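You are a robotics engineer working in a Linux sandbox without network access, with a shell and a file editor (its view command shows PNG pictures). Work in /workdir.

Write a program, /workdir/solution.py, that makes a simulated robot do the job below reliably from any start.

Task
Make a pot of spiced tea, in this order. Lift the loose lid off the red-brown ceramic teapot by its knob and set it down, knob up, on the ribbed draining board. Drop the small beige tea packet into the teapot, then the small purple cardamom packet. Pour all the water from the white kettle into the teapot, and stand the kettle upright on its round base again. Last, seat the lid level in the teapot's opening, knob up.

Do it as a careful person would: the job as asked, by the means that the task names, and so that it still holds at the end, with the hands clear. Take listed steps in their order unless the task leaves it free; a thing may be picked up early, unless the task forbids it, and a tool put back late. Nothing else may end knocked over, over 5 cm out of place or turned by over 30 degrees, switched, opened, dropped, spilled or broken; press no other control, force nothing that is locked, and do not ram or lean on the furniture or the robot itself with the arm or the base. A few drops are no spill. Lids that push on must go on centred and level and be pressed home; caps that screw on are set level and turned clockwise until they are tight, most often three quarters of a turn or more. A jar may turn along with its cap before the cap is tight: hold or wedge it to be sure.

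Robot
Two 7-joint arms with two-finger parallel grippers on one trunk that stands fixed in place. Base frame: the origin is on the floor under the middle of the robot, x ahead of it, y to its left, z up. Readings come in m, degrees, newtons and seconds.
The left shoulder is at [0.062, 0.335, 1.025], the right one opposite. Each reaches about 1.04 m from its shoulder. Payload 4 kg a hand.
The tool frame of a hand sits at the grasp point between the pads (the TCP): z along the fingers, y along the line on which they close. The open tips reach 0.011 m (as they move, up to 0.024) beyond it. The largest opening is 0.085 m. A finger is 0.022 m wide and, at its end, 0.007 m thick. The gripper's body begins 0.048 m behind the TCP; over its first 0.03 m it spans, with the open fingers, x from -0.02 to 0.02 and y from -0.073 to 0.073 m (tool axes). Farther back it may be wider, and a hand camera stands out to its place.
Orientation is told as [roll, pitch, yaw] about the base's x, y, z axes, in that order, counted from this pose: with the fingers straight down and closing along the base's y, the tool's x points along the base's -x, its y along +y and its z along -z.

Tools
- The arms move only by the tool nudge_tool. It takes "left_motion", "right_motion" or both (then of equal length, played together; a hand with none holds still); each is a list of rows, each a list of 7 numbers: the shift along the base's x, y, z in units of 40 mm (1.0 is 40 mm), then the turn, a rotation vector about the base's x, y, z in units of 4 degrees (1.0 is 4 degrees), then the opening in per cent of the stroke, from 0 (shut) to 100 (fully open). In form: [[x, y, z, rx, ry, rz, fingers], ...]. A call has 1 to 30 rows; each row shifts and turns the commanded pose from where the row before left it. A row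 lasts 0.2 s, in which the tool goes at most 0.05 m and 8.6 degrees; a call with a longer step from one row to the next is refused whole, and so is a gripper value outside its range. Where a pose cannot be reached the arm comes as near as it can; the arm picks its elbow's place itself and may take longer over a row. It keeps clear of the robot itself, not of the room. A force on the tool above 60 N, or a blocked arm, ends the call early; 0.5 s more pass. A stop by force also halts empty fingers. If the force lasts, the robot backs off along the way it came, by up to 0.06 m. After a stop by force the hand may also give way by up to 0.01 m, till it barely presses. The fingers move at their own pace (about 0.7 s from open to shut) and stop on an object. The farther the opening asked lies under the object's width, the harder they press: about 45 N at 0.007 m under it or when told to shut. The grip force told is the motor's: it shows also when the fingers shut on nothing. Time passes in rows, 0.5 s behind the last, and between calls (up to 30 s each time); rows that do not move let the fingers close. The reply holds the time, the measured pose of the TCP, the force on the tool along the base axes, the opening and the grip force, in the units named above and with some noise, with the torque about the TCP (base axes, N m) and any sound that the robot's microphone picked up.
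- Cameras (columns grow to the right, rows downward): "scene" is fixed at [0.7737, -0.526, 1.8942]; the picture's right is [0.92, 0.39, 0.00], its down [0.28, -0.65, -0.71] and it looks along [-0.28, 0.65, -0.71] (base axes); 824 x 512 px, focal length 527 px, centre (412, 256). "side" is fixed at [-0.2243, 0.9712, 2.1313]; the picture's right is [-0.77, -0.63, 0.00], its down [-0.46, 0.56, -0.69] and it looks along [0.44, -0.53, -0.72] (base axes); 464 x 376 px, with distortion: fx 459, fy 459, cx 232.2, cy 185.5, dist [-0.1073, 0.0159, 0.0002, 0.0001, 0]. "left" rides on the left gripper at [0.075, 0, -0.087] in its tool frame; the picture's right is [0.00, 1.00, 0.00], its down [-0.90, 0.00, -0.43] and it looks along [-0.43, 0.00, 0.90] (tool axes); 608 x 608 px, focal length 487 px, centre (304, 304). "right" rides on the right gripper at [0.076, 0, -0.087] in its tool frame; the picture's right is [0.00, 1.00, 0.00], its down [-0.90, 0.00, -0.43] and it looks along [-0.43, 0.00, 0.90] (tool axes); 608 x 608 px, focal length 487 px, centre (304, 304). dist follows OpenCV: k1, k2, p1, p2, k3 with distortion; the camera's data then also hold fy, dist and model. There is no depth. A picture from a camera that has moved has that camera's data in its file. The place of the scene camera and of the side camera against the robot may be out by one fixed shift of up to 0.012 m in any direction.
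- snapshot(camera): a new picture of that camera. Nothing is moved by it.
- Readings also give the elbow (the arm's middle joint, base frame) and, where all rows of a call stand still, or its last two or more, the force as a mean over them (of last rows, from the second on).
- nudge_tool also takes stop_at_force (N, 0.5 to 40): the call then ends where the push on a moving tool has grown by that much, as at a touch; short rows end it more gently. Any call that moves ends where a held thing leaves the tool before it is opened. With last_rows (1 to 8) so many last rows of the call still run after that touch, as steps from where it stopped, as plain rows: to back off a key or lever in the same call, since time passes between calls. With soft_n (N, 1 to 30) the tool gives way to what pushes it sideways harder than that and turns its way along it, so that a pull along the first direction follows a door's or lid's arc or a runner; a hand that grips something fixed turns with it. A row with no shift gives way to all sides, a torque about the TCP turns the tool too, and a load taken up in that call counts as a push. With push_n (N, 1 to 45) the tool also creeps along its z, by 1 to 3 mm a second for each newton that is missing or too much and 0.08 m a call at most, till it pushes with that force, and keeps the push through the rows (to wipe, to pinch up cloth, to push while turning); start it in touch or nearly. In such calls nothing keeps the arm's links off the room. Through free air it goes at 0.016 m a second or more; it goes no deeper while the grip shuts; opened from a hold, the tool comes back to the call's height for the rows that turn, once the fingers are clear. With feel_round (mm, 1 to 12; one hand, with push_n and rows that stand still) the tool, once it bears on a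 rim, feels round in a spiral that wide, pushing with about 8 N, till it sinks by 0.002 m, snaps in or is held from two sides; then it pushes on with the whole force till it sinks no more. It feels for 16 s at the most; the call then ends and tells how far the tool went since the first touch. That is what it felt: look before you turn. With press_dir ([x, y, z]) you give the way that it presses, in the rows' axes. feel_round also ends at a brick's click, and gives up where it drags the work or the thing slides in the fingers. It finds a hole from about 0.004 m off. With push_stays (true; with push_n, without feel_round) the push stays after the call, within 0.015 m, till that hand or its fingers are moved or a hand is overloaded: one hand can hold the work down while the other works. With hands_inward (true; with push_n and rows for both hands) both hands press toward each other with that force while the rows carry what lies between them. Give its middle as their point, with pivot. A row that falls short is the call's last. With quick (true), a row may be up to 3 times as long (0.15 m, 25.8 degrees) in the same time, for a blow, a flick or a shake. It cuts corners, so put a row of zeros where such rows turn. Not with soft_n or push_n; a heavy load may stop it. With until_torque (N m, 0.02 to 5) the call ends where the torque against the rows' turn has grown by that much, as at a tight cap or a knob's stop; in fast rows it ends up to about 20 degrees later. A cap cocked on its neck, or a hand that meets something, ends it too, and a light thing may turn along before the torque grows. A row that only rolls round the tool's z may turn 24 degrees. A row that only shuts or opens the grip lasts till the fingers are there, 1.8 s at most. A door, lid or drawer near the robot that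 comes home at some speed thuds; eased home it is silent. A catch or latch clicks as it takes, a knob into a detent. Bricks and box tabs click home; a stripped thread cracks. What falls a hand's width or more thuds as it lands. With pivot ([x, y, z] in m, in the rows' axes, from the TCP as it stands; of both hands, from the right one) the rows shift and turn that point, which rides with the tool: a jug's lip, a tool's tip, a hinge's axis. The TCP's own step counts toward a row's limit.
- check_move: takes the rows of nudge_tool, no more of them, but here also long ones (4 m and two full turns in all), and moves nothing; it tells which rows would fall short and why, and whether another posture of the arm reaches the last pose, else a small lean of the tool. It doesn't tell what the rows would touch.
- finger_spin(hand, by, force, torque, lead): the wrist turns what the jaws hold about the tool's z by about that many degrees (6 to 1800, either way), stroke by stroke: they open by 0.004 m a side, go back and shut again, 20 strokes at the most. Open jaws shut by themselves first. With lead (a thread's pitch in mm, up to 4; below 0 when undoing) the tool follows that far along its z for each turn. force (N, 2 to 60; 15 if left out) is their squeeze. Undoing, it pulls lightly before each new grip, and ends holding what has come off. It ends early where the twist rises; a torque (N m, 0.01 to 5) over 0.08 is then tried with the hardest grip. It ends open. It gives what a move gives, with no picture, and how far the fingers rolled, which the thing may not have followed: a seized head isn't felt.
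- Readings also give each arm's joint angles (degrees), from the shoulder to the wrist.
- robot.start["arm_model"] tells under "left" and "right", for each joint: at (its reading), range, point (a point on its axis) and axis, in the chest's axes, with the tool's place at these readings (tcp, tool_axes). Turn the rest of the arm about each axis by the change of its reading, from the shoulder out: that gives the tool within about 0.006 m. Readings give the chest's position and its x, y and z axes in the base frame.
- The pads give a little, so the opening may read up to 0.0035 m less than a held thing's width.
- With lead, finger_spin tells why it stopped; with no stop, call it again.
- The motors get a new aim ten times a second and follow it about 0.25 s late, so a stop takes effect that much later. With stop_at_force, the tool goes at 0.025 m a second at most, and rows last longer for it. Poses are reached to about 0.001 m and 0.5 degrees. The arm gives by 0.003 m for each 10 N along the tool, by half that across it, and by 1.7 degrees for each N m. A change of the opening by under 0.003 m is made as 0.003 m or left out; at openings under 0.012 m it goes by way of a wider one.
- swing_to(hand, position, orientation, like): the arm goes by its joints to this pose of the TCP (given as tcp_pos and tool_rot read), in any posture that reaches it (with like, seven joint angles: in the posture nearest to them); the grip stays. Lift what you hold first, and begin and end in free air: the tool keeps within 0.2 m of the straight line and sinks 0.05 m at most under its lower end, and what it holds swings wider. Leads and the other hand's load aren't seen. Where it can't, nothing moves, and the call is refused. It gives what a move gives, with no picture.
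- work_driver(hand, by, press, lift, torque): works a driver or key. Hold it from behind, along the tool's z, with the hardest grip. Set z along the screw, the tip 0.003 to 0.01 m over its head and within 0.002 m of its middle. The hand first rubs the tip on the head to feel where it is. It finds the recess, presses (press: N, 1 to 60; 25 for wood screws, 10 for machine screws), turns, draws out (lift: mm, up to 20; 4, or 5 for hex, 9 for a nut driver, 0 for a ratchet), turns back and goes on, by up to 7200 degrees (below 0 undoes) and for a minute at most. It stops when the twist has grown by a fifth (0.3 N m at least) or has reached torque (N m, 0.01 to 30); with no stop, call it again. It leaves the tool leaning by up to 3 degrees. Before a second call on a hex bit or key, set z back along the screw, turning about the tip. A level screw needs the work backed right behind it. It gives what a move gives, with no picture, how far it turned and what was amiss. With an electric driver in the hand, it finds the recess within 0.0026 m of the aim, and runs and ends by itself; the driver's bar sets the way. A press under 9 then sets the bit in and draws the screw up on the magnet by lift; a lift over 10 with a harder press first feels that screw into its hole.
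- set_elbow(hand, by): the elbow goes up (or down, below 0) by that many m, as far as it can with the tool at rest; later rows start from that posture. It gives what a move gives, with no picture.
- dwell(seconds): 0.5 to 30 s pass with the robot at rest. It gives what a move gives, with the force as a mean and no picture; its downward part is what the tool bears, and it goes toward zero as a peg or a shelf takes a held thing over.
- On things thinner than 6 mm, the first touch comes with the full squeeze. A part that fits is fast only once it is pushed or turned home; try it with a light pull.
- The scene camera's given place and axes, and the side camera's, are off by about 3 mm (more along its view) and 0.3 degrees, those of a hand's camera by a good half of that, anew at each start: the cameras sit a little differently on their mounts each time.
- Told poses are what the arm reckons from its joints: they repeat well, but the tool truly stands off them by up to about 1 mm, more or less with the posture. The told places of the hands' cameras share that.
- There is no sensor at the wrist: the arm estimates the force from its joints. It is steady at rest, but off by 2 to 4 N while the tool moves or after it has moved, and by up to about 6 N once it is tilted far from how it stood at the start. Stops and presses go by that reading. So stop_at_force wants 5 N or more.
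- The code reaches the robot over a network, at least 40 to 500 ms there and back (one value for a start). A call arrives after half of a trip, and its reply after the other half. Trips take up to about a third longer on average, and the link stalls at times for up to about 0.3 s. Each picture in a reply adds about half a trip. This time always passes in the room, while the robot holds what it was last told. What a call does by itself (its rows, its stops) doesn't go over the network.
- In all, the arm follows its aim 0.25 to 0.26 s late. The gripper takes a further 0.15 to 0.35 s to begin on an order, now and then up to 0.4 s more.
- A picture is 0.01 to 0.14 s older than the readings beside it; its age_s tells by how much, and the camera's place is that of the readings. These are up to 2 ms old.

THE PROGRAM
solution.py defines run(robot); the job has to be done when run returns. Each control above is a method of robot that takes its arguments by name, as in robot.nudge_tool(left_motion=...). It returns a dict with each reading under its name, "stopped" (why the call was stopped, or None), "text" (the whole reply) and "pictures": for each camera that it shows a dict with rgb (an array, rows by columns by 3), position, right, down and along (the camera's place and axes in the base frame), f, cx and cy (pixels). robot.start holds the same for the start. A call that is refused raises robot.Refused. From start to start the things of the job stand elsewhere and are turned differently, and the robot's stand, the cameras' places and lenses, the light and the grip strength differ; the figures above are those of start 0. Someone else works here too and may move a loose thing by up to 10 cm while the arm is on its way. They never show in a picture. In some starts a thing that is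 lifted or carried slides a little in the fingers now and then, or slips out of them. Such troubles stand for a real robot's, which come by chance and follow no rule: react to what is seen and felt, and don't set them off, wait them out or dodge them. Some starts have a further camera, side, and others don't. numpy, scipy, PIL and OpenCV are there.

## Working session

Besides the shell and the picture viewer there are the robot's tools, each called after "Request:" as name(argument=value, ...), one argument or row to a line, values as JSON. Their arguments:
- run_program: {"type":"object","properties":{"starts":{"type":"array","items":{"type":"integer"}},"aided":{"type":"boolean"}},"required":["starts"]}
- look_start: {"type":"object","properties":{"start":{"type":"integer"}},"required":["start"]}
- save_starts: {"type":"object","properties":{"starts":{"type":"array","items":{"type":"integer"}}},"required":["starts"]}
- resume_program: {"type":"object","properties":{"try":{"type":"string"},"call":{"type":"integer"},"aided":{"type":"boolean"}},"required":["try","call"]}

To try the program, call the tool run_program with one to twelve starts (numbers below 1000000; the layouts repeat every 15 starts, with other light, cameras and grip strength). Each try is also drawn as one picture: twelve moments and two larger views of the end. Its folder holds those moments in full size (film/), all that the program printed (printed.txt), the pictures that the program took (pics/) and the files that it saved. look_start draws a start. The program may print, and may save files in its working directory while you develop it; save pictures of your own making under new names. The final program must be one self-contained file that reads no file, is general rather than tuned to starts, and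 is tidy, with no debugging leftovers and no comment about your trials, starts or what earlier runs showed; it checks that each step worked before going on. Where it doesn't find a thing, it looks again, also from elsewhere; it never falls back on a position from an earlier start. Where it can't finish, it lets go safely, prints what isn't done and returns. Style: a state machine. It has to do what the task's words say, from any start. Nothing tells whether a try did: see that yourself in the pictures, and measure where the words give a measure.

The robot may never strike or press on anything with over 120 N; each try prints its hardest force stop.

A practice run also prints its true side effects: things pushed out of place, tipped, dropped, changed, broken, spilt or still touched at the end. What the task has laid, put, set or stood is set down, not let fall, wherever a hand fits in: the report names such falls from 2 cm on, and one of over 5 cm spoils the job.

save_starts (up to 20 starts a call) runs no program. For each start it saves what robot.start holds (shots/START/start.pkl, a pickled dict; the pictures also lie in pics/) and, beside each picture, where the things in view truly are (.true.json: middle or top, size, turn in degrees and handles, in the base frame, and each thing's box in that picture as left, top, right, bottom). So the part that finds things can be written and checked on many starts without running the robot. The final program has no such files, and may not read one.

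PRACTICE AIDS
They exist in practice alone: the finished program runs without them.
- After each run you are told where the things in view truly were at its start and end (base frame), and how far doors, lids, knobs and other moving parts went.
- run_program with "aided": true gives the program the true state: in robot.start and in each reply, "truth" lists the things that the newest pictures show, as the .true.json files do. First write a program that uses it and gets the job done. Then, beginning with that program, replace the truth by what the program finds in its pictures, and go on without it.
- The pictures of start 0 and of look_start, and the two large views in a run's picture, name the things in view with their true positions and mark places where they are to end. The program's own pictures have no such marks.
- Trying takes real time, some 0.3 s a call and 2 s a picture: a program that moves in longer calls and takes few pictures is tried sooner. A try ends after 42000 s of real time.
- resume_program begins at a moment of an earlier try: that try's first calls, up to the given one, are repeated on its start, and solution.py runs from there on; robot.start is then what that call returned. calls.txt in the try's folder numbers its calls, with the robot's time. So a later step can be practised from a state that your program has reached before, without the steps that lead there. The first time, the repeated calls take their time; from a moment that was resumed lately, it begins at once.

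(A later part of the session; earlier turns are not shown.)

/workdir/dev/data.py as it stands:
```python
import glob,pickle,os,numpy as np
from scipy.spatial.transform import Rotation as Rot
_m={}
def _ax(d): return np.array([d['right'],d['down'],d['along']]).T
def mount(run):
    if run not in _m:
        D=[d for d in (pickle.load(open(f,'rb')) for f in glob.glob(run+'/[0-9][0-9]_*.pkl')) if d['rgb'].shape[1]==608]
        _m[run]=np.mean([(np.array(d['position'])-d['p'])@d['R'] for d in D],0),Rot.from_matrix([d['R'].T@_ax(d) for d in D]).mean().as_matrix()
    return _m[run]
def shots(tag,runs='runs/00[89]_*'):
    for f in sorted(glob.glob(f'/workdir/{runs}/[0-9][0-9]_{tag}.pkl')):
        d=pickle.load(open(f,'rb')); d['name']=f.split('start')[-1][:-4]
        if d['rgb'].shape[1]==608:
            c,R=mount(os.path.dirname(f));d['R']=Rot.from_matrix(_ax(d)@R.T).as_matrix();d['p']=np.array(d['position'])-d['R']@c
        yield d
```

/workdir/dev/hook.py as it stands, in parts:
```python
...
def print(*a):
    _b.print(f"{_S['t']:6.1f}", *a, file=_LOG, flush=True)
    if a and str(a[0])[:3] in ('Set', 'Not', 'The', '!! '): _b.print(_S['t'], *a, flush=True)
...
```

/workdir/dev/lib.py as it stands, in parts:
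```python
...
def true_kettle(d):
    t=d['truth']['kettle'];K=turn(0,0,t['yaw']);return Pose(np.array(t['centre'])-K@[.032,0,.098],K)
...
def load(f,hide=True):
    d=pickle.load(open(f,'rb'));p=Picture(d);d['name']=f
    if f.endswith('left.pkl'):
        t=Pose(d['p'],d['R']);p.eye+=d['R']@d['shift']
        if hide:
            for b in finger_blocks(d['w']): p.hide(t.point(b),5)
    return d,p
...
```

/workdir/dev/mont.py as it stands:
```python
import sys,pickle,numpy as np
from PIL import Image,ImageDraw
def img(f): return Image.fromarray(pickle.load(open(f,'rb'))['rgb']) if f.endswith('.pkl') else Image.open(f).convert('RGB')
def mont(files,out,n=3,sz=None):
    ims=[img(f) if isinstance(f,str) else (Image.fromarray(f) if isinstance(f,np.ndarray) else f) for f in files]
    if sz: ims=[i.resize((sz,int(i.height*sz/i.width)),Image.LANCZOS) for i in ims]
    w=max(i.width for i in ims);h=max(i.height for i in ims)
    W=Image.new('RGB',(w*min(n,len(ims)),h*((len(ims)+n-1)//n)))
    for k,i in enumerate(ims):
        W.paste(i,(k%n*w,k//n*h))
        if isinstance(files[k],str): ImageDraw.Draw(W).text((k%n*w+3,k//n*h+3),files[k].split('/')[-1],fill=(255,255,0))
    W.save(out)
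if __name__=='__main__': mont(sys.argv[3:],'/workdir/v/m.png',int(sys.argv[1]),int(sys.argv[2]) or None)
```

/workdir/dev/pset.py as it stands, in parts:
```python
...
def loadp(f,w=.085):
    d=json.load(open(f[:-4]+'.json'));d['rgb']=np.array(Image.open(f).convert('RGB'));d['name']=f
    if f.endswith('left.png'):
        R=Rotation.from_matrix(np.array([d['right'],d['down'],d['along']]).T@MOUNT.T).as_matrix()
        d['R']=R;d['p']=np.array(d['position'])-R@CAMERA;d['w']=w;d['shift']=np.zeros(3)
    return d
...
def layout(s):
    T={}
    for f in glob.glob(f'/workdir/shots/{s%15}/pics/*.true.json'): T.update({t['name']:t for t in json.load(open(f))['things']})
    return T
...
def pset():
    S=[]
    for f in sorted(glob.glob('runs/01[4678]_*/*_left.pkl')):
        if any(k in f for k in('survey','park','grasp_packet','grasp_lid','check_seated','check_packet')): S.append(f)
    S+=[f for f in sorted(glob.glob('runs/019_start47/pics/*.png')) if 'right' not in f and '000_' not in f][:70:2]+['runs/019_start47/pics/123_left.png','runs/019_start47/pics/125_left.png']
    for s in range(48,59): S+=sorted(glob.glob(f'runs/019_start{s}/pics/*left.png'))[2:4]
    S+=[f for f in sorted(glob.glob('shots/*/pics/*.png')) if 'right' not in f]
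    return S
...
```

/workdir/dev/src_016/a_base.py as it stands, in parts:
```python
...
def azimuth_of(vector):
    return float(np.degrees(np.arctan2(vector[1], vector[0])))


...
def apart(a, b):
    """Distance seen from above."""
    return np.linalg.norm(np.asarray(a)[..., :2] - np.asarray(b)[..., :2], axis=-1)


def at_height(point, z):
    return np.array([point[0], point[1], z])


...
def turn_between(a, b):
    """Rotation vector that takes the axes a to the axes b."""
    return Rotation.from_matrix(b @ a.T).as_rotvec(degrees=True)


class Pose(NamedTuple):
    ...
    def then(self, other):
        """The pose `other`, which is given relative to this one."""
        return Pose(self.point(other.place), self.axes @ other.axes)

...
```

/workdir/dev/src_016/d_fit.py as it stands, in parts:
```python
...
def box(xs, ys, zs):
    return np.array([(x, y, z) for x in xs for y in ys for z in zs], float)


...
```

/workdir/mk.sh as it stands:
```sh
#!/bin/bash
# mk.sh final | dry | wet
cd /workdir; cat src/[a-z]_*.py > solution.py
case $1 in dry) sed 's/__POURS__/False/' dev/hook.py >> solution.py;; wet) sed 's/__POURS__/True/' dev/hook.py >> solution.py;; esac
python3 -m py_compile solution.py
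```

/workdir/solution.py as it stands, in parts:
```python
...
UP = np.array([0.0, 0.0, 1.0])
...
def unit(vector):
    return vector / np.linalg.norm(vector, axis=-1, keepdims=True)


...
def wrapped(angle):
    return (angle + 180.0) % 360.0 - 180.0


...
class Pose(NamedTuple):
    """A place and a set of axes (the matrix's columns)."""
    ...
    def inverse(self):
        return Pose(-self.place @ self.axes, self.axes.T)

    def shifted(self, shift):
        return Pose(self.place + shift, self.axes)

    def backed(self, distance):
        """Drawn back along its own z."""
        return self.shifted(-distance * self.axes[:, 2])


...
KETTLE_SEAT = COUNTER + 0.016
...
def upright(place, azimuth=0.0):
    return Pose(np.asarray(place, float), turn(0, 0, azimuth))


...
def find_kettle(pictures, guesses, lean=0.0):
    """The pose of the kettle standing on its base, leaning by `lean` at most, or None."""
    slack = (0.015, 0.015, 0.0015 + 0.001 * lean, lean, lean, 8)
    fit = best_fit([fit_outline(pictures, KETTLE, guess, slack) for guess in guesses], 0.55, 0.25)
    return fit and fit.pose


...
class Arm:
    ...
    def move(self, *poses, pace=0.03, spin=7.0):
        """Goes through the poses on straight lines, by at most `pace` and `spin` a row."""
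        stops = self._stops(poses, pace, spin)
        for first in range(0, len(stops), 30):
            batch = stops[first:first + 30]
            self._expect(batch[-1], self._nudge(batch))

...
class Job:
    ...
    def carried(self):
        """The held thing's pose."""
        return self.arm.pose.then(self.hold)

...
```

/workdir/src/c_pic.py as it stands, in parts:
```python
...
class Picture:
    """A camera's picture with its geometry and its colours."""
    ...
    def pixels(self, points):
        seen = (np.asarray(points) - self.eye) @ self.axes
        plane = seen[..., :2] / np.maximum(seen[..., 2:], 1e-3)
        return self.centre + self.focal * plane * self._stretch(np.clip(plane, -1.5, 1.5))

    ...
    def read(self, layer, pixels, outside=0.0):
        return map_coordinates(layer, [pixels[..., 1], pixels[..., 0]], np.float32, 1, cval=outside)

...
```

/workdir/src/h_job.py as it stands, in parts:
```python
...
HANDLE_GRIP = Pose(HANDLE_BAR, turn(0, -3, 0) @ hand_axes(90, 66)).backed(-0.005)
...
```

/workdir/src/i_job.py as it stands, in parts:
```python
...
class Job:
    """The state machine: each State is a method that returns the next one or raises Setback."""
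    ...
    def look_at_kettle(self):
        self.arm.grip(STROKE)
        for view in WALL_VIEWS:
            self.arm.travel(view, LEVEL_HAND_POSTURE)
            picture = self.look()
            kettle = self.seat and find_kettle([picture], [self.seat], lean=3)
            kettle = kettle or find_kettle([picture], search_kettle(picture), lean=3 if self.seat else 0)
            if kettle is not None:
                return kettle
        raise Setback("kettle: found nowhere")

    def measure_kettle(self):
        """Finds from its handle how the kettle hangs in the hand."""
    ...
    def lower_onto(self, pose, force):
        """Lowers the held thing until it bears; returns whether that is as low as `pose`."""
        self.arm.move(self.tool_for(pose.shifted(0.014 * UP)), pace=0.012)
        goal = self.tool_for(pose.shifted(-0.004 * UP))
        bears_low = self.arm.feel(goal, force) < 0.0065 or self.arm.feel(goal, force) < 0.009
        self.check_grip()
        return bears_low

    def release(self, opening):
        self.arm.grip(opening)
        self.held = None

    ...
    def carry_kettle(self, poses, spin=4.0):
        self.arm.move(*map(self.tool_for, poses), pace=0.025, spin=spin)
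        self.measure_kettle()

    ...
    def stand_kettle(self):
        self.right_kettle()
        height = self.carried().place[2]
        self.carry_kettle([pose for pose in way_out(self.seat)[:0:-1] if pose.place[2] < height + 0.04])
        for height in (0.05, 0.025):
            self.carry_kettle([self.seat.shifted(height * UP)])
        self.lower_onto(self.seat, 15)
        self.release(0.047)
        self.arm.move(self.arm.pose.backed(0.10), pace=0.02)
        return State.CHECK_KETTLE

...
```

View /workdir/runs/026_start60/film.png

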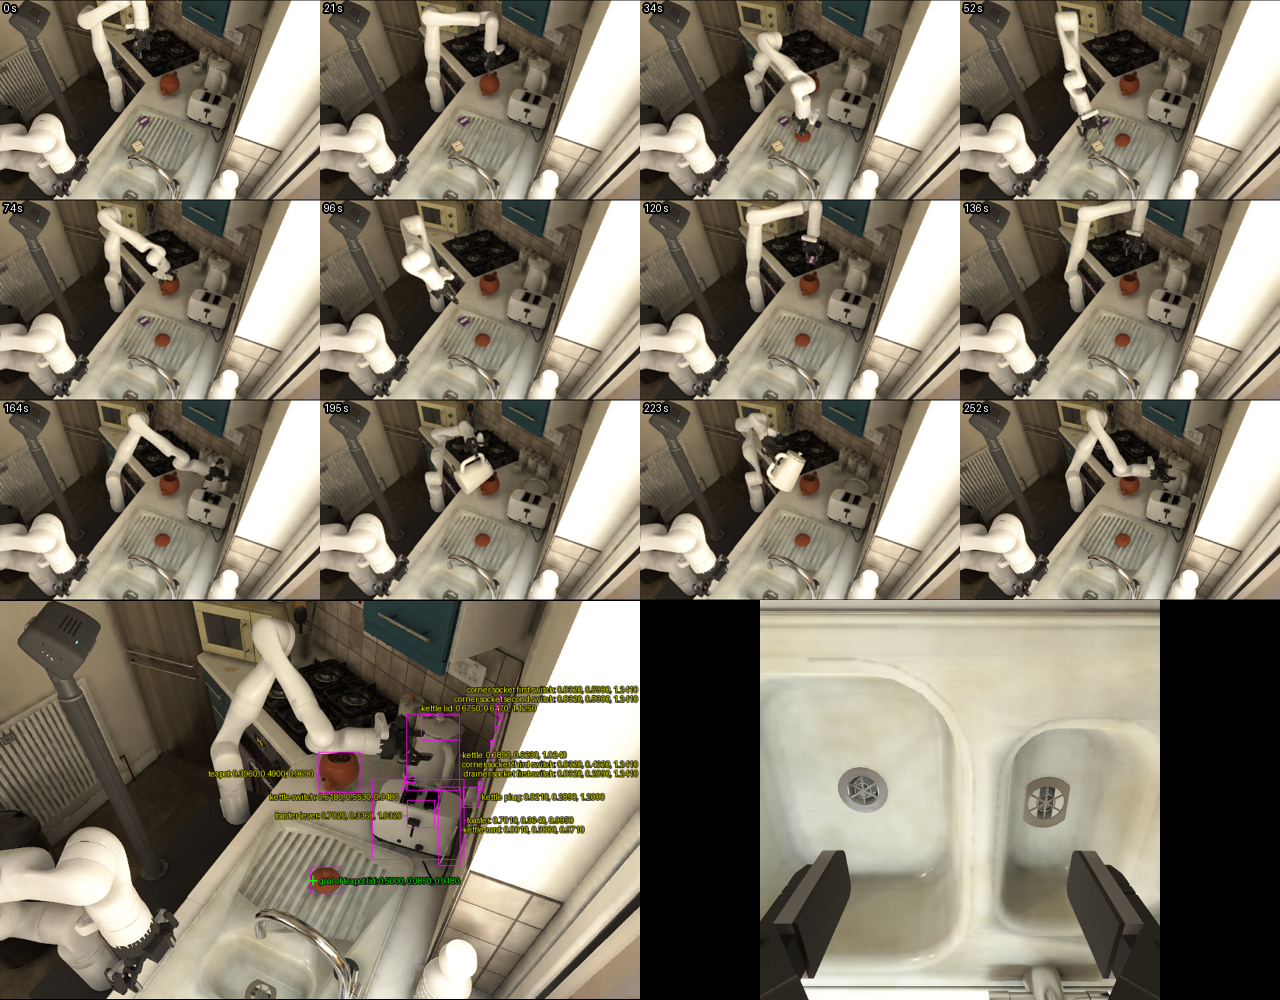

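```bash
cd /workdir && cat > dev/t63.py <<'E'
exec(open('dev/lib.py').read());exec(open('dev/pset.py').read())
d=pickle.load(open('runs/023_start32/037_grasp_kettle_left.pkl','rb'));print(d['truth']['toaster']);print(d['truth']['kettle'])
for r in sorted(glob.glob('runs/019_*')+glob.glob('runs/025_*')):
    s=int(r.split('start')[-1]);T=layout(s)
    if s==47: continue
    K=true_kettle({'truth':T});G=K.then(HANDLE_GRIP)
    D=[loadp(f) for f in sorted(glob.glob(r+'/pics/*left.png'))]
    N=[d for d in D if apart(d['p'],G.place)<.03 and abs(d['p'][2]-G.place[2])<.04]
    d=N[-1]
    print(s,len(N),(d['p']-G.place)*1000,'twist in kettle axes',turn_between(G.axes,d['R'])@K.axes,'lean %.1f'%np.degrees(np.arccos(-d['R'][2,2])),'az %.1f'%azimuth_of(d['R'][:,2]),'y tilt %.1f'%np.degrees(np.arcsin(d['R'][2,1])))
print('nominal lean %.1f az %.1f ytilt %.1f'%(np.degrees(np.arccos(-G.axes[2,2])),azimuth_of(G.axes[:,2]),np.degrees(np.arcsin(G.axes[2,1]))),G.axes*100,(G.place-K.place)*1000)
E
python3 dev/t63.py
```

```text
{'name': 'toaster', 'centre': [0.805, 0.317, 0.995], 'size': [0.245, 0.12, 0.17], 'yaw': 0.0, 'tilt': 0, 'foot_top_z': [0.91, 1.081]}
{'name': 'kettle', 'centre': [0.79, 0.573, 1.024], 'size': [0.219, 0.156, 0.196], 'yaw': -60.0, 'tilt': 0, 'foot_top_z': [0.926, 1.122], 'handles': [[0.837, 0.492, 1.039]]}
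48 1 [-1.7 -0.3 27. ] twist in kettle axes [ 1.7 -0.2 -0.8] lean 67.7 az 27.8 y tilt 3.2
49 1 [-0.5  0.8 26.9] twist in kettle axes [ 1.9 -0.  -2.1] lean 67.9 az 26.6 y tilt 3.0
50 1 [-7.2 -5.2 31.5] twist in kettle axes [11.4  5.   2.8] lean 77.5 az 33.1 y tilt -1.8
51 1 [-2.2  1.2 28.9] twist in kettle axes [5.3 7.3 4.6] lean 71.6 az 36.0 y tilt -4.1
52 1 [-1.2  2.1 26.1] twist in kettle axes [-1.5 -0.   0.1] lean 64.6 az 28.8 y tilt 3.0
53 1 [ 0.6  0.7 23.6] twist in kettle axes [-1.1  0.1 -0.2] lean 64.9 az 28.5 y tilt 2.9
54 1 [-0.9  0.4 26.6] twist in kettle axes [ 2.4 -0.4 -1.8] lean 68.5 az 26.7 y tilt 3.4
55 1 [-3.7  1.2 26.7] twist in kettle axes [0.4 0.3 0.3] lean 66.4 az 29.1 y tilt 2.7
56 1 [ 3.4  7.4 24.8] twist in kettle axes [-1.9  2.3  1.5] lean 64.1 az 31.2 y tilt 0.7
57 1 [-0.4  2.1 28.7] twist in kettle axes [9.2 0.4 4.6] lean 75.2 az 33.3 y tilt 2.9
58 1 [-0.3  1.2 26.2] twist in kettle axes [ 0.2 -0.4  0.2] lean 66.3 az 28.7 y tilt 3.4
59 1 [-0.5  3.9 27.1] twist in kettle axes [2.6 0.9 0. ] lean 68.6 az 29.1 y tilt 2.0
60 1 [ 0.9  1.2 26.5] twist in kettle axes [11.1 10.3  2.8] lean 77.5 az 34.8 y tilt -7.1
61 1 [-1.5  1.  26. ] twist in kettle axes [-1.6 -0.1  0.3] lean 64.5 az 28.9 y tilt 3.1
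62 1 [ 1.1 -0.7 25.7] twist in kettle axes [-1.8  0.2  1. ] lean 64.3 az 29.8 y tilt 2.8
63 1 [ 0.1 -1.  25.2] twist in kettle axes [-1.7 -0.1 -0.1] lean 64.4 az 28.5 y tilt 3.1
64 1 [-4.6 -1.4 30.9] twist in kettle axes [ 3.7 -0.1  0.9] lean 69.7 az 29.5 y tilt 3.2
65 1 [ 7.4  5.5 25.2] twist in kettle axes [1.5 2.8 0.9] lean 67.5 az 30.8 y tilt 0.2
66 1 [ 2.1  2.9 27.9] twist in kettle axes [ 0.2 -0.2 -0.5] lean 66.3 az 28.0 y tilt 3.2
67 1 [-2.2  0.4 22.5] twist in kettle axes [-0.4 -0.1  0. ] lean 65.6 az 28.6 y tilt 3.1
68 1 [-1.7  0.9 28.1] twist in kettle axes [ 1.3 -0.1 -1.3] lean 67.3 az 27.3 y tilt 3.1
69 1 [-1.3  2.8 25.1] twist in kettle axes [-0.8  0.4  0.6] lean 65.2 az 29.5 y tilt 2.6
70 1 [-2.1 -1.2 29.6] twist in kettle axes [0.4 0.1 0.5] lean 66.4 az 29.2 y tilt 2.9
nominal lean 66.0 az 28.7 ytilt 3.0 [[ 32.8  49.9  80.2]
 [ 24.5 -86.5  43.8]
 [ 91.2   5.2 -40.6]] [  65.4 -104.1  140. ]
```

```bash
cd /workdir && cat > dev/toast.py <<'E'
# toaster shift (px) in each film frame against the first one
exec(open('dev/lib.py').read());exec(open('dev/pset.py').read())
for r in sorted(sum([glob.glob(f'runs/{a}_*') for a in sys.argv[1:]],[])):
    s=int(r.split('start')[-1]);T=layout(s);c=true_kettle({'truth':T}).place+[.031,-.284,0]
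    d=loadp(r+'/pics/000_scene.png');P=Picture(d)
    F=sorted(glob.glob(r+'/film/*.png'));G=[np.array(Image.open(f).convert('L')).astype(np.float32) for f in F]
    k=G[0].shape[1]/d['rgb'].shape[1]
    px=P.pixels(at_height(c,0)+box((-.125,.125),(-.08,),(.915,1.07)))*k
    x0,y0=px.min(0).astype(int);x1,y1=px.max(0).astype(int)
    t=G[0][y0:y1,x0:x1];out=[]
    for g in G[1:]:
        m=cv2.matchTemplate(g[y0-8:y1+8,x0-8:x1+8],t,cv2.TM_CCOEFF_NORMED);j,i=np.unravel_index(m.argmax(),m.shape)
        if m.max()<.8 or not(0<i<16 and 0<j<16): out.append('  - ');continue
        f=lambda a,b,c:(a-c)/(2*(a-2*b+c))
        out.append('%4.1f'%np.hypot(i-8+f(*m[j,i-1:i+2]),j-8+f(*m[j-1:j+2,i])))
    print(r[5:],' '.join(out),'|',[f.split('_')[-1][:-4] for f in F[-4:]],G[0].shape)
E
python3 dev/toast.py 019 025 023; python3 - <<'E'
import glob,pickle
for r in sorted(glob.glob('/workdir/runs/0*')):
    last=None
    for f in sorted(glob.glob(r+'/*.pkl')):
        try: d=pickle.load(open(f,'rb'))
        except Exception: continue
        t=isinstance(d,dict) and isinstance(d.get('truth'),dict) and d['truth'].get('toaster')
        if t:
            k=(tuple(t['centre']),t['yaw'])
            if last and k!=last: print(f[14:],last,k)
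            last=k
E
```

```text
019_start47  0.1  0.1  0.1  0.1  0.1  0.1  0.1  0.1  0.1  0.1  0.0 | ['272s', '320s', '389s', '436s'] (400, 640)
019_start48  0.1  0.1  0.1  0.1  0.1  0.1  0.1  0.0  0.1  0.1  0.0 | ['202s', '237s', '294s', '338s'] (400, 640)
019_start49  0.1  0.0  0.0   -   0.0   -    -   0.0  0.0   -   0.0 | ['161s', '197s', '236s', '274s'] (400, 640)
019_start50  0.1  0.1  0.1  0.1  0.1  0.1  0.0  0.0  0.1  0.1  0.0 | ['158s', '196s', '238s', '269s'] (400, 640)
019_start51   -   0.0   -   0.0  0.1   -   0.1  0.0   -   0.0  0.0 | ['186s', '235s', '276s', '329s'] (400, 640)
019_start52  0.0  0.0  0.0  0.0  0.0  0.0  0.0  0.0  0.0  0.0  0.0 | ['178s', '206s', '253s', '289s'] (400, 640)
019_start53  0.0  0.1  0.0  0.0  0.0  0.0  0.0  0.0  0.0  0.0  0.0 | ['152s', '187s', '223s', '257s'] (400, 640)
019_start54  0.1   -   0.1  0.1  0.1  0.0  0.1  0.0  0.1  0.1  0.0 | ['155s', '193s', '230s', '268s'] (400, 640)
019_start55  0.1  0.1   -   0.1  0.1  0.1  0.1  0.0  0.1  0.1  0.0 | ['181s', '218s', '259s', '298s'] (400, 640)
019_start56  0.0  0.0  0.0  0.0  0.0  0.0  0.0  0.0  0.0  0.0  0.0 | ['192s', '221s', '281s', '325s'] (400, 640)
019_start57  0.5  0.1  1.1   -    -   0.7  0.1  0.0  0.2   -   0.0 | ['169s', '204s', '252s', '287s'] (400, 640)
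019_start58  0.1  0.1  0.1  0.0  0.1  0.0  0.1  0.0  0.1  0.1  0.0 | ['178s', '220s', '262s', '301s'] (400, 640)
023_start32  0.1  0.1  0.1  0.1  0.1  0.0  0.1  0.1  0.0  0.1  0.0 | ['219s', '245s', '309s', '354s'] (400, 640)
023_start47  0.1  0.1  0.1  0.1  0.1   -    -    -   0.0   -   0.0 | ['187s', '210s', '262s', '300s'] (400, 640)
023_start54  0.1  0.1   -   0.1  0.0  0.1  0.1  0.0  0.1  0.2  0.0 | ['164s', '187s', '241s', '270s'] (400, 640)
025_start59  0.0  0.1  0.0  0.0  0.0  0.0  0.0  0.0  0.0  0.0  0.0 | ['156s', '195s', '233s', '271s'] (400, 640)
025_start60  0.1  0.0  0.1  0.0  0.1  0.0  0.1  0.0  0.1  0.6  0.5 | ['181s', '225s', '272s', '313s'] (400, 640)
025_start61  0.0  0.0  0.0  0.1  0.1  0.0  0.1  0.0  0.1  0.1  0.0 | ['185s', '212s', '273s', '314s'] (400, 640)
025_start62  0.0  0.0  0.0  0.0  0.0  0.0  0.0  0.0  0.0  0.0  0.0 | ['186s', '218s', '271s', '309s'] (400, 640)
025_start63  0.2  0.1  0.4   -   0.3  0.1  0.1  0.0  0.1   -   0.0 | ['177s', '212s', '252s', '291s'] (400, 640)
025_start64  0.0  0.1  0.0  0.0  0.0  0.0  0.0  0.0  0.0  0.0  0.0 | ['142s', '176s', '216s', '250s'] (400, 640)
025_start65  0.1  0.0  0.1  0.0  0.1  0.1  0.1  0.0  0.1  0.1  0.0 | ['154s', '188s', '232s', '267s'] (400, 640)
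025_start66  0.0   -   0.0  0.0  0.0  0.0  0.0  0.0  0.0  0.0  0.0 | ['167s', '203s', '240s', '277s'] (400, 640)
025_start67  0.0  0.0  0.0  0.0  0.0  0.0  0.0  0.0  0.0  0.0  0.0 | ['189s', '220s', '282s', '329s'] (400, 640)
025_start68  0.0  0.0  0.0  0.0  0.0  0.0  0.0  0.0  0.0  0.0  0.0 | ['158s', '192s', '228s', '263s'] (400, 640)
025_start69  0.1  0.0  0.0  0.0  0.0  0.0  0.0  0.0  0.1  0.0  0.0 | ['155s', '178s', '231s', '266s'] (400, 640)
025_start70  0.0  0.0  0.1  0.0  0.1  0.0  0.1  0.0  0.1  0.1  0.0 | ['200s', '246s', '290s', '335s'] (400, 640)
009_start20/32_lidhi.pkl ((0.755, 0.367, 0.995), 0.0) ((0.755, 0.368, 0.995), 0.0)
```

```bash
cd /workdir && python3 - <<'E'
p='src/h_job.py';s=open(p).read()
s=s.rstrip('\n')+'''


def resting(seat, hold):
    """The kettle's pose on its base, turned so that the hand misses the toaster even if the hold has twisted."""
    first, now = (seat.then(grip).axes[:, 2] for grip in (HANDLE_GRIP, hold.inverse()))
    flatter = np.degrees(np.arcsin(now[2]) - np.arcsin(first[2]))
    nearer = wrapped(azimuth_of(now) - azimuth_of(first))
    return seat.then(upright(np.zeros(3), -np.clip(flatter + nearer, 0.0, 18.0)))


'''
open(p,'w').write(s)
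p='src/i_job.py';s=open(p).read()
old='''            self.carry_kettle([self.seat.shifted(height * UP)])
        self.lower_onto(self.seat, 15)
        self.release(0.047)
        self.arm.move(self.arm.pose.backed(0.10), pace=0.02)
'''
new='''            rest = self.known["kettle"] = resting(self.seat, self.hold)
            self.carry_kettle([rest.shifted(height * UP)])
        self.lower_onto(rest, 15)
        self.release(0.047)
        untwisted = Pose(self.arm.pose.place, rest.then(HANDLE_GRIP).axes)
        self.arm.move(untwisted.backed(0.02), untwisted.backed(0.10), pace=0.02)
'''
assert old in s; s=s.replace(old,new)
old='''            kettle = self.seat and find_kettle([picture], [self.seat], lean=3)
'''
new='''            kettle = self.seat and find_kettle([picture], [self.known.get("kettle") or self.seat], lean=3)
'''
assert old in s; s=s.replace(old,new)
open(p,'w').write(s)
E
./mk.sh final; diff solution.py dev/final_025.py; awk '$1>=106 && $1<=124' runs/025_start60/calls.txt | tr '\n' ';'; echo; for s in 50 57; do grep -n dwell runs/019_start$s/calls.txt | tr '\n' ';'; echo; done
cat > dev/probe_stand.py <<'E'


def run(robot):
    np.set_printoptions(precision=4, suppress=True, linewidth=200)
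    keys = ("time_s", "left_tcp_pos", "left_contact_force", "left_width", "left_joint angles", "stopped")
    j = Job(robot); arm = j.arm; arm.opening = 0.0
    c0 = arm._call
    def c(control, **kw):
        r = c0(control, **kw)
        if control != 'snapshot':
            z = arm.pose.axes[:, 2]
            print([r.get(k) if k != 'stopped' else (r.get(k) or '')[:12] for k in keys], 'lean %.0f az %.0f' % (np.degrees(np.arccos(-z[2])), azimuth_of(z)))
        return r
    arm._call = c
    j.seat = upright(np.array(SEAT), -60); j.held = 'kettle'; j.hold = HANDLE_GRIP.inverse()
    j.measure_kettle(); j.measure_kettle()
    for f in (j.stand_kettle, j.check_kettle):
        try: print(f())
        except Setback as s: print('setback', s)
    print('rest', azimuth_of(j.known['kettle'].axes[:, 0]))
E
(echo "SEAT = [0.674, 0.651, KETTLE_SEAT]"; cat dev/probe_stand.py) >> solution.py; python3 -m py_compile solution.py
```

```text
827,834d826
< def resting(seat, hold):
<     """The kettle's pose on its base, turned so that the hand misses the toaster even if the hold has twisted."""
<     first, now = (seat.then(grip).axes[:, 2] for grip in (HANDLE_GRIP, hold.inverse()))
<     flatter = np.degrees(np.arcsin(now[2]) - np.arcsin(first[2]))
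<     nearer = wrapped(azimuth_of(now) - azimuth_of(first))
<     return seat.then(upright(np.zeros(3), -np.clip(flatter + nearer, 0.0, 18.0)))
< 
< 
1005c997
<             kettle = self.seat and find_kettle([picture], [self.known.get("kettle") or self.seat], lean=3)
---
>             kettle = self.seat and find_kettle([picture], [self.seat], lean=3)
1245,1247c1237,1238
<             rest = self.known["kettle"] = resting(self.seat, self.hold)
<             self.carry_kettle([rest.shifted(height * UP)])
<         self.lower_onto(rest, 15)
---
>             self.carry_kettle([self.seat.shifted(height * UP)])
>         self.lower_onto(self.seat, 15)
1249,1250c1240
<         untwisted = Pose(self.arm.pose.place, rest.then(HANDLE_GRIP).axes)
<         self.arm.move(untwisted.backed(0.02), untwisted.backed(0.10), pace=0.02)
---
>         self.arm.move(self.arm.pose.backed(0.10), pace=0.02)
106 202.7 s nudge_tool;107 202.9 s snapshot;108 206.6 s nudge_tool;109 206.8 s snapshot;110 213.1 s nudge_tool;111 213.3 s snapshot;112 216.7 s dwell;113 223.4 s nudge_tool;114 225.0 s nudge_tool;115 225.2 s snapshot;116 232.2 s nudge_tool;117 232.4 s snapshot;118 235.2 s nudge_tool;119 235.5 s snapshot;120 237.1 s nudge_tool;121 237.3 s snapshot;122 239.6 s nudge_tool;123 242.2 s nudge_tool;124 245.0 s nudge_tool;
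112:112 178.1 s dwell;138:138 238.3 s dwell;
113:113 203.7 s dwell;
```

Request:
resume_program(
  try="025_start60",
  call=117,
)

```text
start 60: the program ran to its end; ended at 258 s after 16 calls; force stops 0; side effects: none; picture: runs/027_start60/film.png
truly, at the start (base frame, m): teapot lid middle [0.396, 0.494, 1.039], turned 90.0 degrees; draining board top [0.5, 0.085, 0.918], turned 0.0 degrees; assam packet middle [0.426, 0.003, 0.925], turned 58.0 degrees; teapot middle [0.396, 0.49, 0.969], turned 90.0 degrees; cardamom packet middle [0.372, 0.168, 0.925], turned -114.0 degrees; kettle middle [0.69, 0.623, 1.024], turned -60.0 degrees; tap spout middle [0.636, -0.211, 1.179], turned to 0.0 degrees (shut 0.0, open 72.0); cold tap middle [0.713, -0.285, 0.966], turned to 0.0 degrees (shut 0.0, open 80.0); hot tap middle [0.713, -0.155, 0.966], turned to 0.0 degrees (shut 0.0, open 80.0); sink plug middle [0.68, -0.11, 0.933], turned 0.0 degrees
truly, at the end (base frame, m): teapot lid middle [0.53, 0.097, 0.938], turned 90.0 degrees; draining board top [0.5, 0.085, 0.918], turned 0.0 degrees; assam packet middle [0.394, 0.49, 0.944], turned 51.0 degrees; teapot middle [0.396, 0.49, 0.969], turned 90.0 degrees; cardamom packet middle [0.382, 0.488, 0.956], turned 147.0 degrees; kettle middle [0.684, 0.621, 1.024], turned -77.0 degrees; kettle lid middle [0.678, 0.648, 1.125], turned to -0.0 degrees (shut 0.0, open 82.0); toaster lever middle [0.705, 0.339, 1.032], slid to -0.0 (shut 0.0, open 0.068); tap spout middle [0.636, -0.211, 1.179], turned to 0.0 degrees (shut 0.0, open 72.0); corner socket third switch middle [0.832, 0.462, 1.241], turned to 20.0 degrees (shut 0.0, open 20.0); corner socket second switch middle [0.832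, 0.53, 1.241], turned to 20.0 degrees (shut 0.0, open 20.0); kettle switch middle [0.595, 0.576, 0.948], turned to 0.0 degrees (shut 0.0, open 14.0); toaster middle [0.705, 0.367, 0.995], turned 0.0 degrees; corner socket first switch middle [0.832, 0.598, 1.241], turned to 20.0 degrees (shut 0.0, open 20.0); kettle plug middle [0.821, 0.289, 1.2], turned -90.0 degrees; drainer socket first switch middle [0.832, 0.289, 1.241], turned to 20.0 degrees (shut 0.0, open 20.0)
truly, parts that move: tap spout turns from 0 (shut) to 72 (open) degrees: 0 at the start, 0 to 0 on the way, 0 at the end; cold tap turns from 0 (shut) to 80 (open) degrees: 0 at the start, 0 to 0 on the way, 0 at the end; hot tap turns from 0 (shut) to 80 (open) degrees: 0 at the start, 0 to 0 on the way, 0 at the end; gas hob front left knob turns from 0 (shut) to 160 (open) degrees: 0 at the start, 0 to 0 on the way, 0 at the end; kettle switch turns from 0 (shut) to 14 (open) degrees: 0 at the start, 0 to 0 on the way, 0 at the end; kettle lid turns from 0 (shut) to 82 (open) degrees: -0 at the start, -0 to -0 on the way, -0 at the end; toaster lever slides from 0 (shut) to 68 (open) mm: -0 at the start, -0 to -0 on the way, -0 at the end; gas hob back left knob turns from 0 (shut) to 160 (open) degrees: 0 at the start, 0 to 0 on the way, 0 at the end
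[235.6, [0.645, 0.4569, 1.1961], [-0.7, -1.4, -9.0], 0.0264, [-42.6, 21.5, -65.3, 109.2, 107.8, 62.3, -107.5], ''] lean 75 az 35
[238.6, [0.7054, 0.5339, 1.1151], [-2.6, -0.7, -9.9], 0.0273, [-61.5, 40.8, -67.5, 112.9, 148.8, 45.3, -115.5], ''] lean 77 az 18
[240.8, [0.7113, 0.5343, 1.091], [-1.1, -0.8, -10.5], 0.0276, [-59.8, 44.9, -66.0, 114.0, 153.8, 49.3, -116.4], ''] lean 78 az 17
[242.7, [0.7107, 0.5342, 1.0804], [-1.6, -0.6, -10.9], 0.0276, [-59.0, 45.5, -65.2, 114.4, 153.5, 50.3, -116.5], ''] lean 77 az 18
[245.7, [0.7105, 0.5322, 1.0671], [-3.2, -3.2, 2.1], 0.0267, [-58.0, 47.4, -64.3, 115.4, 155.6, 53.0, -117.0], ''] lean 77 az 18
[248.6, [0.7102, 0.5319, 1.0659], [-2.1, -1.4, -0.5], 0.0471, [-58.1, 47.5, -64.6, 115.4, 155.4, 52.8, -117.2], ''] lean 77 az 18
[250.9, [0.622, 0.5113, 1.1022], [-1.7, -1.2, -1.9], 0.0471, [-76.5, 29.0, -75.8, 120.2, 133.5, 29.4, -118.4], ''] lean 66 az 15
State.CHECK_KETTLE
[252.4, [0.6225, 0.5112, 1.1021], [-2.0, -1.4, -2.0], 0.0852, [-76.4, 29.0, -75.7, 120.2, 133.5, 29.3, -118.3], ''] lean 66 az 14
[253.5, [0.6224, 0.5108, 1.1606], [0.7, -1.0, -1.0], 0.0852, [-80.3, 16.1, -71.6, 113.5, 121.0, 12.5, -112.8], ''] lean 66 az 14
[257.5, [0.5252, 0.458, 1.2313], [0.3, -0.1, -2.1], 0.0852, [-16.8, -6.3, -27.1, 117.2, 82.6, 45.9, -103.0], ''] lean 72 az 40
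State.CHECK_WATER
rest -74.17525218760667
```

```bash
cd /workdir && python3 - <<'E'
s=open('dev/probe_stand.py').read()
s=s.replace("j.seat = upright(np.array(SEAT), -60); j.held","j.held")
s=s.replace("    for f in (j.stand_kettle","""    e = j.carried().place + 0.13 * unit(at_height(j.carried().place, 0))
    j.seat = upright(min(box((.674, .724, .774), (.601, .651, .701), [KETTLE_SEAT]), key=lambda q: apart(q, e)), -60); print('seat', j.seat.place)
    if apart(j.seat.place, (.724, .651)) > .01: globals()['resting'] = lambda seat, hold: seat.then(upright(np.zeros(3), -18))
    for f in (j.stand_kettle""")
open('dev/probe_stand.py','w').write(s)
E
./mk.sh final; cat dev/probe_stand.py >> solution.py; python3 -m py_compile solution.py
for r in 025_start61 025_start67 019_start50; do awk '$1>=111 && $1<=120' runs/$r/calls.txt | tr '\n' ';'; echo; done
```

```text
111 218.4 s snapshot;112 221.9 s dwell;113 228.8 s nudge_tool;114 230.4 s nudge_tool;115 230.7 s snapshot;116 237.0 s nudge_tool;117 237.4 s snapshot;118 241.1 s nudge_tool;119 241.5 s snapshot;120 244.2 s nudge_tool;
111 226.7 s snapshot;112 230.5 s dwell;113 237.5 s nudge_tool;114 239.3 s nudge_tool;115 239.8 s snapshot;116 245.9 s nudge_tool;117 246.3 s snapshot;118 250.3 s nudge_tool;119 250.8 s snapshot;120 252.9 s nudge_tool;
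111 174.9 s snapshot;112 178.1 s dwell;113 184.6 s nudge_tool;114 185.8 s nudge_tool;115 185.8 s snapshot;116 191.5 s nudge_tool;117 191.5 s snapshot;118 194.0 s nudge_tool;119 194.1 s snapshot;120 195.7 s nudge_tool;
```

Request:
resume_program(
  try="025_start61",
  call=117,
)

```text
start 61: the program ran to its end; ended at 265 s after 16 calls; force stops 0; side effects: none; picture: runs/028_start61/film.png
truly, at the start (base frame, m): teapot lid middle [0.463, 0.46, 1.039], turned -37.0 degrees; draining board top [0.6, 0.135, 0.918], turned 0.0 degrees; assam packet middle [0.711, 0.218, 0.925], turned 161.0 degrees; teapot middle [0.46, 0.462, 0.969], turned -37.0 degrees; cardamom packet middle [0.612, 0.12, 0.925], turned -77.0 degrees; kettle middle [0.79, 0.673, 1.024], turned -60.0 degrees; tap spout middle [0.736, -0.161, 1.179], turned to 0.0 degrees (shut 0.0, open 72.0)
truly, at the end (base frame, m): teapot lid middle [0.482, 0.182, 0.938], turned -37.0 degrees; draining board top [0.6, 0.135, 0.918], turned 0.0 degrees; assam packet middle [0.468, 0.465, 0.945], turned 80.0 degrees; teapot middle [0.46, 0.462, 0.969], turned -37.0 degrees; cardamom packet middle [0.487, 0.45, 0.954], turned 157.0 degrees; kettle middle [0.781, 0.671, 1.024], turned -78.0 degrees; toaster lever middle [0.805, 0.389, 1.032], slid to -0.0 (shut 0.0, open 0.068); kettle lid middle [0.776, 0.699, 1.125], turned to -0.0 degrees (shut 0.0, open 82.0); kettle switch middle [0.692, 0.627, 0.948], turned to 0.0 degrees (shut 0.0, open 14.0); toaster middle [0.805, 0.417, 0.995], turned 0.0 degrees; tap spout middle [0.736, -0.161, 1.179], turned to 0.0 degrees (shut 0.0, open 72.0); corner socket third switch middle [0.932, 0.512, 1.241], turned to 20.0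 degrees (shut 0.0, open 20.0); kettle plug middle [0.921, 0.339, 1.2], turned -90.0 degrees; drainer socket first switch middle [0.932, 0.339, 1.241], turned to 20.0 degrees (shut 0.0, open 20.0); corner socket second switch middle [0.932, 0.58, 1.241], turned to 20.0 degrees (shut 0.0, open 20.0); toaster browning dial middle [0.835, 0.352, 0.944], turned to 100.0 degrees (shut 0.0, open 250.0)
truly, parts that move: tap spout turns from 0 (shut) to 72 (open) degrees: 0 at the start, 0 to 0 on the way, 0 at the end; gas hob front left knob turns from 0 (shut) to 160 (open) degrees: 0 at the start, 0 to 0 on the way, 0 at the end; kettle switch turns from 0 (shut) to 14 (open) degrees: 0 at the start, 0 to 0 on the way, 0 at the end; toaster lever slides from 0 (shut) to 68 (open) mm: -0 at the start, -0 to -0 on the way, -0 at the end; kettle lid turns from 0 (shut) to 82 (open) degrees: -0 at the start, -0 to -0 on the way, -0 at the end; toaster cancel button slides from 0 (shut) to 2 (open) mm: -0 at the start, -0 to -0 on the way, -0 at the end; corner cupboard drawer slides from 0 (shut) to 390 (open) mm: 0 at the start, 0 to 0 on the way, 0 at the end; gas hob back left knob turns from 0 (shut) to 160 (open) degrees: 0 at the start, 0 to 0 on the way, 0 at the end
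seat [0.774 0.701 0.926]
[241.6, [0.7416, 0.5101, 1.1953], [2.8, 2.9, -8.6], 0.0229, [-28.7, 22.7, -33.0, 86.9, 79.8, 33.7, -83.1], ''] lean 64 az 29
[244.8, [0.8033, 0.5824, 1.1136], [2.3, 3.5, -6.1], 0.0229, [-44.8, 37.8, -38.0, 81.8, 81.0, 7.9, -63.5], ''] lean 64 az 11
[247.7, [0.803, 0.5831, 1.0904], [2.1, 4.7, -7.4], 0.0229, [-47.4, 40.7, -42.2, 84.1, 107.6, 9.4, -86.1], ''] lean 65 az 11
[250.2, [0.8042, 0.5821, 1.079], [1.0, 1.7, -6.0], 0.0229, [-49.1, 43.1, -46.2, 84.8, 113.5, 12.3, -89.5], ''] lean 65 az 11
[253.2, [0.8029, 0.5827, 1.0654], [2.3, 2.0, 1.7], 0.0229, [-51.0, 45.9, -50.8, 86.3, 120.7, 16.6, -93.0], ''] lean 65 az 11
[255.8, [0.803, 0.5819, 1.0649], [2.4, 3.7, 1.9], 0.0468, [-50.7, 45.6, -50.2, 86.1, 119.5, 16.0, -92.6], ''] lean 65 az 11
[257.6, [0.7126, 0.5668, 1.1008], [2.8, 4.9, 2.0], 0.0468, [-66.5, 38.3, -63.7, 101.7, 128.0, 18.4, -101.9], ''] lean 66 az 10
State.CHECK_KETTLE
[259.3, [0.7127, 0.5666, 1.1011], [3.5, 2.9, 0.3], 0.0848, [-66.5, 38.3, -63.6, 101.7, 127.9, 18.2, -101.8], ''] lean 66 az 10
[260.8, [0.7129, 0.5667, 1.161], [3.8, 2.4, 0.4], 0.0848, [-53.3, 23.2, -37.7, 96.0, 105.1, -1.2, -92.7], ''] lean 66 az 10
[264.3, [0.5256, 0.4576, 1.232], [2.0, 3.9, 1.5], 0.0848, [-13.1, -6.2, -23.8, 117.1, 82.4, 46.4, -102.6], ''] lean 72 az 40
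State.CHECK_WATER
rest -78.0
```

Request:
resume_program(
  try="025_start67",
  call=117,
)

```text
start 67: the program ran to its end; ended at 274 s after 16 calls; force stops 0; side effects: none; picture: runs/029_start67/film.png
truly, at the start (base frame, m): teapot lid middle [0.423, 0.358, 1.039], turned 86.0 degrees; draining board top [0.6, 0.035, 0.918], turned 0.0 degrees; assam packet middle [0.541, 0.11, 0.925], turned -43.0 degrees; teapot middle [0.423, 0.354, 0.969], turned 86.0 degrees; cardamom packet middle [0.418, 0.093, 0.925], turned -98.0 degrees; kettle middle [0.79, 0.573, 1.024], turned -60.0 degrees; tap spout middle [0.736, -0.261, 1.179], turned to 0.0 degrees (shut 0.0, open 72.0); gas hob front left knob middle [0.334, 0.615, 0.93], turned to 0.0 degrees (shut 0.0, open 160.0)
truly, at the end (base frame, m): teapot lid middle [0.501, -0.026, 0.938], turned 85.0 degrees; draining board top [0.6, 0.035, 0.918], turned 0.0 degrees; assam packet middle [0.419, 0.37, 0.944], turned -139.0 degrees; teapot middle [0.423, 0.354, 0.969], turned 86.0 degrees; cardamom packet middle [0.406, 0.379, 0.955], turned -52.0 degrees; kettle middle [0.778, 0.567, 1.024], turned -78.0 degrees; kettle lid middle [0.773, 0.595, 1.125], turned to -0.0 degrees (shut 0.0, open 82.0); kettle switch middle [0.689, 0.523, 0.948], turned to 0.0 degrees (shut 0.0, open 14.0); tap spout middle [0.736, -0.261, 1.179], turned to 0.0 degrees (shut 0.0, open 72.0); toaster lever middle [0.805, 0.289, 1.032], slid to -0.0 (shut 0.0, open 0.068); gas hob front left knob middle [0.334, 0.615, 0.93], turned to 0.0 degrees (shut 0.0, open 160.0); toaster middle [0.805, 0.317, 0.995], turned 0.0 degrees; corner socket second switch middle [0.932, 0.48, 1.241], turned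 to 20.0 degrees (shut 0.0, open 20.0); corner socket third switch middle [0.932, 0.412, 1.241], turned to 20.0 degrees (shut 0.0, open 20.0); salt pot middle [0.602, 0.737, 0.945], turned -33.0 degrees; corner socket first switch middle [0.932, 0.548, 1.241], turned to 20.0 degrees (shut 0.0, open 20.0)
truly, parts that move: tap spout turns from 0 (shut) to 72 (open) degrees: 0 at the start, 0 to 0 on the way, 0 at the end; gas hob front left knob turns from 0 (shut) to 160 (open) degrees: 0 at the start, 0 to 0 on the way, 0 at the end; gas hob back left knob turns from 0 (shut) to 160 (open) degrees: 0 at the start, 0 to 0 on the way, 0 at the end; kettle switch turns from 0 (shut) to 14 (open) degrees: 0 at the start, 0 to 0 on the way, 0 at the end; toaster lever slides from 0 (shut) to 68 (open) mm: -0 at the start, -0 to -0 on the way, -0 at the end; kettle lid turns from 0 (shut) to 82 (open) degrees: -0 at the start, -0 to -0 on the way, -0 at the end; corner cupboard drawer slides from 0 (shut) to 390 (open) mm: 0 at the start, 0 to 0 on the way, 0 at the end; oven temperature dial turns from 0 (shut) to 260 (open) degrees: 0 at the start, 0 to 0 on the way, 0 at the end
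seat [0.774 0.601 0.926]
[250.3, [0.733, 0.4144, 1.1945], [-1.3, -0.2, -9.0], 0.0228, [-24.2, 24.5, -45.5, 89.6, 89.8, 49.7, -95.2], ''] lean 66 az 29
[254.0, [0.8001, 0.4826, 1.1135], [-2.5, -0.5, -8.7], 0.0228, [-40.8, 36.5, -47.1, 89.4, 109.6, 21.0, -94.2], ''] lean 65 az 11
[256.6, [0.7992, 0.4805, 1.0901], [-3.3, -0.9, -8.7], 0.0228, [-41.3, 39.0, -48.9, 91.9, 119.6, 24.2, -102.2], ''] lean 65 az 11
[259.2, [0.7998, 0.4809, 1.0778], [-1.0, -0.4, -8.3], 0.0228, [-42.9, 41.3, -51.3, 93.2, 125.7, 25.9, -106.2], ''] lean 66 az 10
[262.0, [0.7991, 0.4789, 1.0643], [-1.5, -0.6, 1.2], 0.0228, [-42.5, 42.9, -51.9, 94.4, 128.5, 28.7, -107.9], ''] lean 66 az 11
[264.8, [0.7992, 0.4784, 1.0644], [-1.0, -0.5, 1.1], 0.0468, [-42.3, 42.8, -51.8, 94.3, 128.3, 28.7, -107.6], ''] lean 66 az 11
[266.9, [0.7095, 0.4629, 1.1004], [-0.5, -2.9, -0.6], 0.0468, [-54.4, 31.8, -60.9, 108.5, 128.6, 28.2, -114.7], ''] lean 66 az 11
State.CHECK_KETTLE
[268.7, [0.7086, 0.4628, 1.1004], [1.0, -1.2, -0.1], 0.0848, [-54.5, 31.7, -61.0, 108.7, 128.6, 28.2, -114.8], ''] lean 66 az 11
[270.1, [0.7095, 0.4628, 1.1599], [-2.7, -1.3, 0.7], 0.0848, [-47.6, 20.1, -46.5, 102.4, 108.8, 13.5, -103.0], ''] lean 66 az 10
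[273.1, [0.5254, 0.4581, 1.2321], [-2.6, 0.6, 0.1], 0.0848, [-13.4, -6.1, -24.2, 117.0, 82.4, 46.7, -102.7], ''] lean 72 az 40
State.CHECK_WATER
rest -78.0
```

Request:
resume_program(
  try="019_start50",
  call=117,
)

```text
start 50: the program ran to its end; ended at 214 s after 16 calls; force stops 0; side effects: none; picture: runs/030_start50/film.png
truly, at the start (base frame, m): teapot lid middle [0.398, 0.443, 1.039], turned -19.0 degrees; draining board top [0.55, 0.085, 0.918], turned 0.0 degrees; assam packet middle [0.602, 0.028, 0.925], turned -67.0 degrees; teapot middle [0.395, 0.444, 0.969], turned -19.0 degrees; cardamom packet middle [0.494, 0.089, 0.925], turned -25.0 degrees; kettle middle [0.74, 0.623, 1.024], turned -60.0 degrees; tap spout middle [0.686, -0.211, 1.179], turned to 0.0 degrees (shut 0.0, open 72.0); cold tap middle [0.763, -0.285, 0.966], turned to 0.0 degrees (shut 0.0, open 80.0); gas hob front left knob middle [0.284, 0.665, 0.93], turned to 0.0 degrees (shut 0.0, open 160.0)
truly, at the end (base frame, m): teapot lid middle [0.613, 0.173, 0.938], turned -19.0 degrees; draining board top [0.55, 0.085, 0.918], turned 0.0 degrees; assam packet middle [0.411, 0.449, 0.944], turned -139.0 degrees; teapot middle [0.395, 0.444, 0.969], turned -19.0 degrees; cardamom packet middle [0.417, 0.46, 0.955], turned -128.0 degrees; kettle middle [0.732, 0.623, 1.024], turned -78.0 degrees; kettle lid middle [0.727, 0.65, 1.125], turned to -0.0 degrees (shut 0.0, open 82.0); toaster lever middle [0.755, 0.339, 1.032], slid to -0.0 (shut 0.0, open 0.068); kettle switch middle [0.642, 0.58, 0.948], turned to 0.0 degrees (shut 0.0, open 14.0); tap spout middle [0.686, -0.211, 1.179], turned to 0.0 degrees (shut 0.0, open 72.0);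 toaster middle [0.755, 0.367, 0.995], turned 0.0 degrees; corner socket third switch middle [0.882, 0.462, 1.241], turned to 20.0 degrees (shut 0.0, open 20.0); corner socket second switch middle [0.882, 0.53, 1.241], turned to 20.0 degrees (shut 0.0, open 20.0); toaster cancel button middle [0.725, 0.305, 0.944], slid to -0.0 (shut 0.0, open 0.002); corner socket first switch middle [0.882, 0.598, 1.241], turned to 20.0 degrees (shut 0.0, open 20.0); kettle plug middle [0.871, 0.289, 1.2], turned -90.0 degrees
truly, parts that move: tap spout turns from 0 (shut) to 72 (open) degrees: 0 at the start, 0 to 0 on the way, 0 at the end; cold tap turns from 0 (shut) to 80 (open) degrees: 0 at the start, 0 to 0 on the way, 0 at the end; gas hob front left knob turns from 0 (shut) to 160 (open) degrees: 0 at the start, 0 to 0 on the way, 0 at the end; kettle switch turns from 0 (shut) to 14 (open) degrees: 0 at the start, 0 to 0 on the way, 0 at the end; kettle lid turns from 0 (shut) to 82 (open) degrees: -0 at the start, -0 to -0 on the way, -0 at the end; toaster lever slides from 0 (shut) to 68 (open) mm: -0 at the start, -0 to -0 on the way, -0 at the end; gas hob back left knob turns from 0 (shut) to 160 (open) degrees: 0 at the start, 0 to 0 on the way, 0 at the end; toaster cancel button slides from 0 (shut) to 2 (open) mm: -0 at the start, -0 to -0 on the way, -0 at the end
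seat [0.724 0.651 0.926]
[193.7, [0.684, 0.4576, 1.2009], [1.4, 2.1, -7.4], 0.0248, [-123.0, -38.8, -92.7, 104.4, 58.2, -6.4, -96.3], ''] lean 76 az 34
[196.1, [0.7531, 0.5343, 1.121], [1.5, 1.1, -7.7], 0.0257, [-151.9, -54.8, -94.8, 103.8, 41.5, -51.8, -83.7], ''] lean 77 az 18
[197.6, [0.7479, 0.5329, 1.0957], [1.7, 1.6, -6.7], 0.0261, [-152.3, -59.4, -95.0, 107.8, 33.4, -56.9, -78.2], ''] lean 79 az 17
[199.0, [0.7476, 0.5315, 1.0853], [2.0, 1.3, -6.6], 0.0261, [-155.5, -61.0, -96.6, 109.2, 29.8, -64.8, -74.6], ''] lean 80 az 13
[201.5, [0.7467, 0.5332, 1.0706], [1.1, 1.5, 1.7], 0.0257, [-156.2, -63.4, -97.4, 110.2, 26.7, -66.8, -73.3], ''] lean 81 az 13
[203.3, [0.7467, 0.5332, 1.0707], [1.8, 1.8, 2.1], 0.0472, [-156.3, -63.5, -97.5, 110.2, 26.4, -67.0, -73.2], ''] lean 81 az 13
[205.4, [0.6575, 0.5147, 1.1084], [1.0, 0.3, 0.6], 0.0472, [-148.5, -42.4, -89.6, 113.4, 63.9, -59.4, -87.5], ''] lean 66 az 12
State.CHECK_KETTLE
[206.7, [0.6575, 0.5148, 1.1085], [0.9, 0.3, 0.8], 0.0851, [-148.6, -42.4, -89.6, 113.4, 64.0, -59.4, -87.5], ''] lean 66 az 12
[207.7, [0.6576, 0.5148, 1.1605], [1.4, 0.0, 1.4], 0.0851, [-145.4, -38.3, -85.1, 107.6, 73.3, -57.1, -96.2], ''] lean 66 az 12
[214.3, [0.5255, 0.4578, 1.2322], [1.1, 2.5, 1.2], 0.0851, [-17.0, -6.4, -27.1, 117.2, 82.6, 45.6, -103.3], ''] lean 72 az 40
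State.CHECK_WATER
rest -77.3117179444666
```

```bash
cd /workdir && ./mk.sh final && tail -3 solution.py
```

```text
def run(robot):
    Job(robot).run()
```

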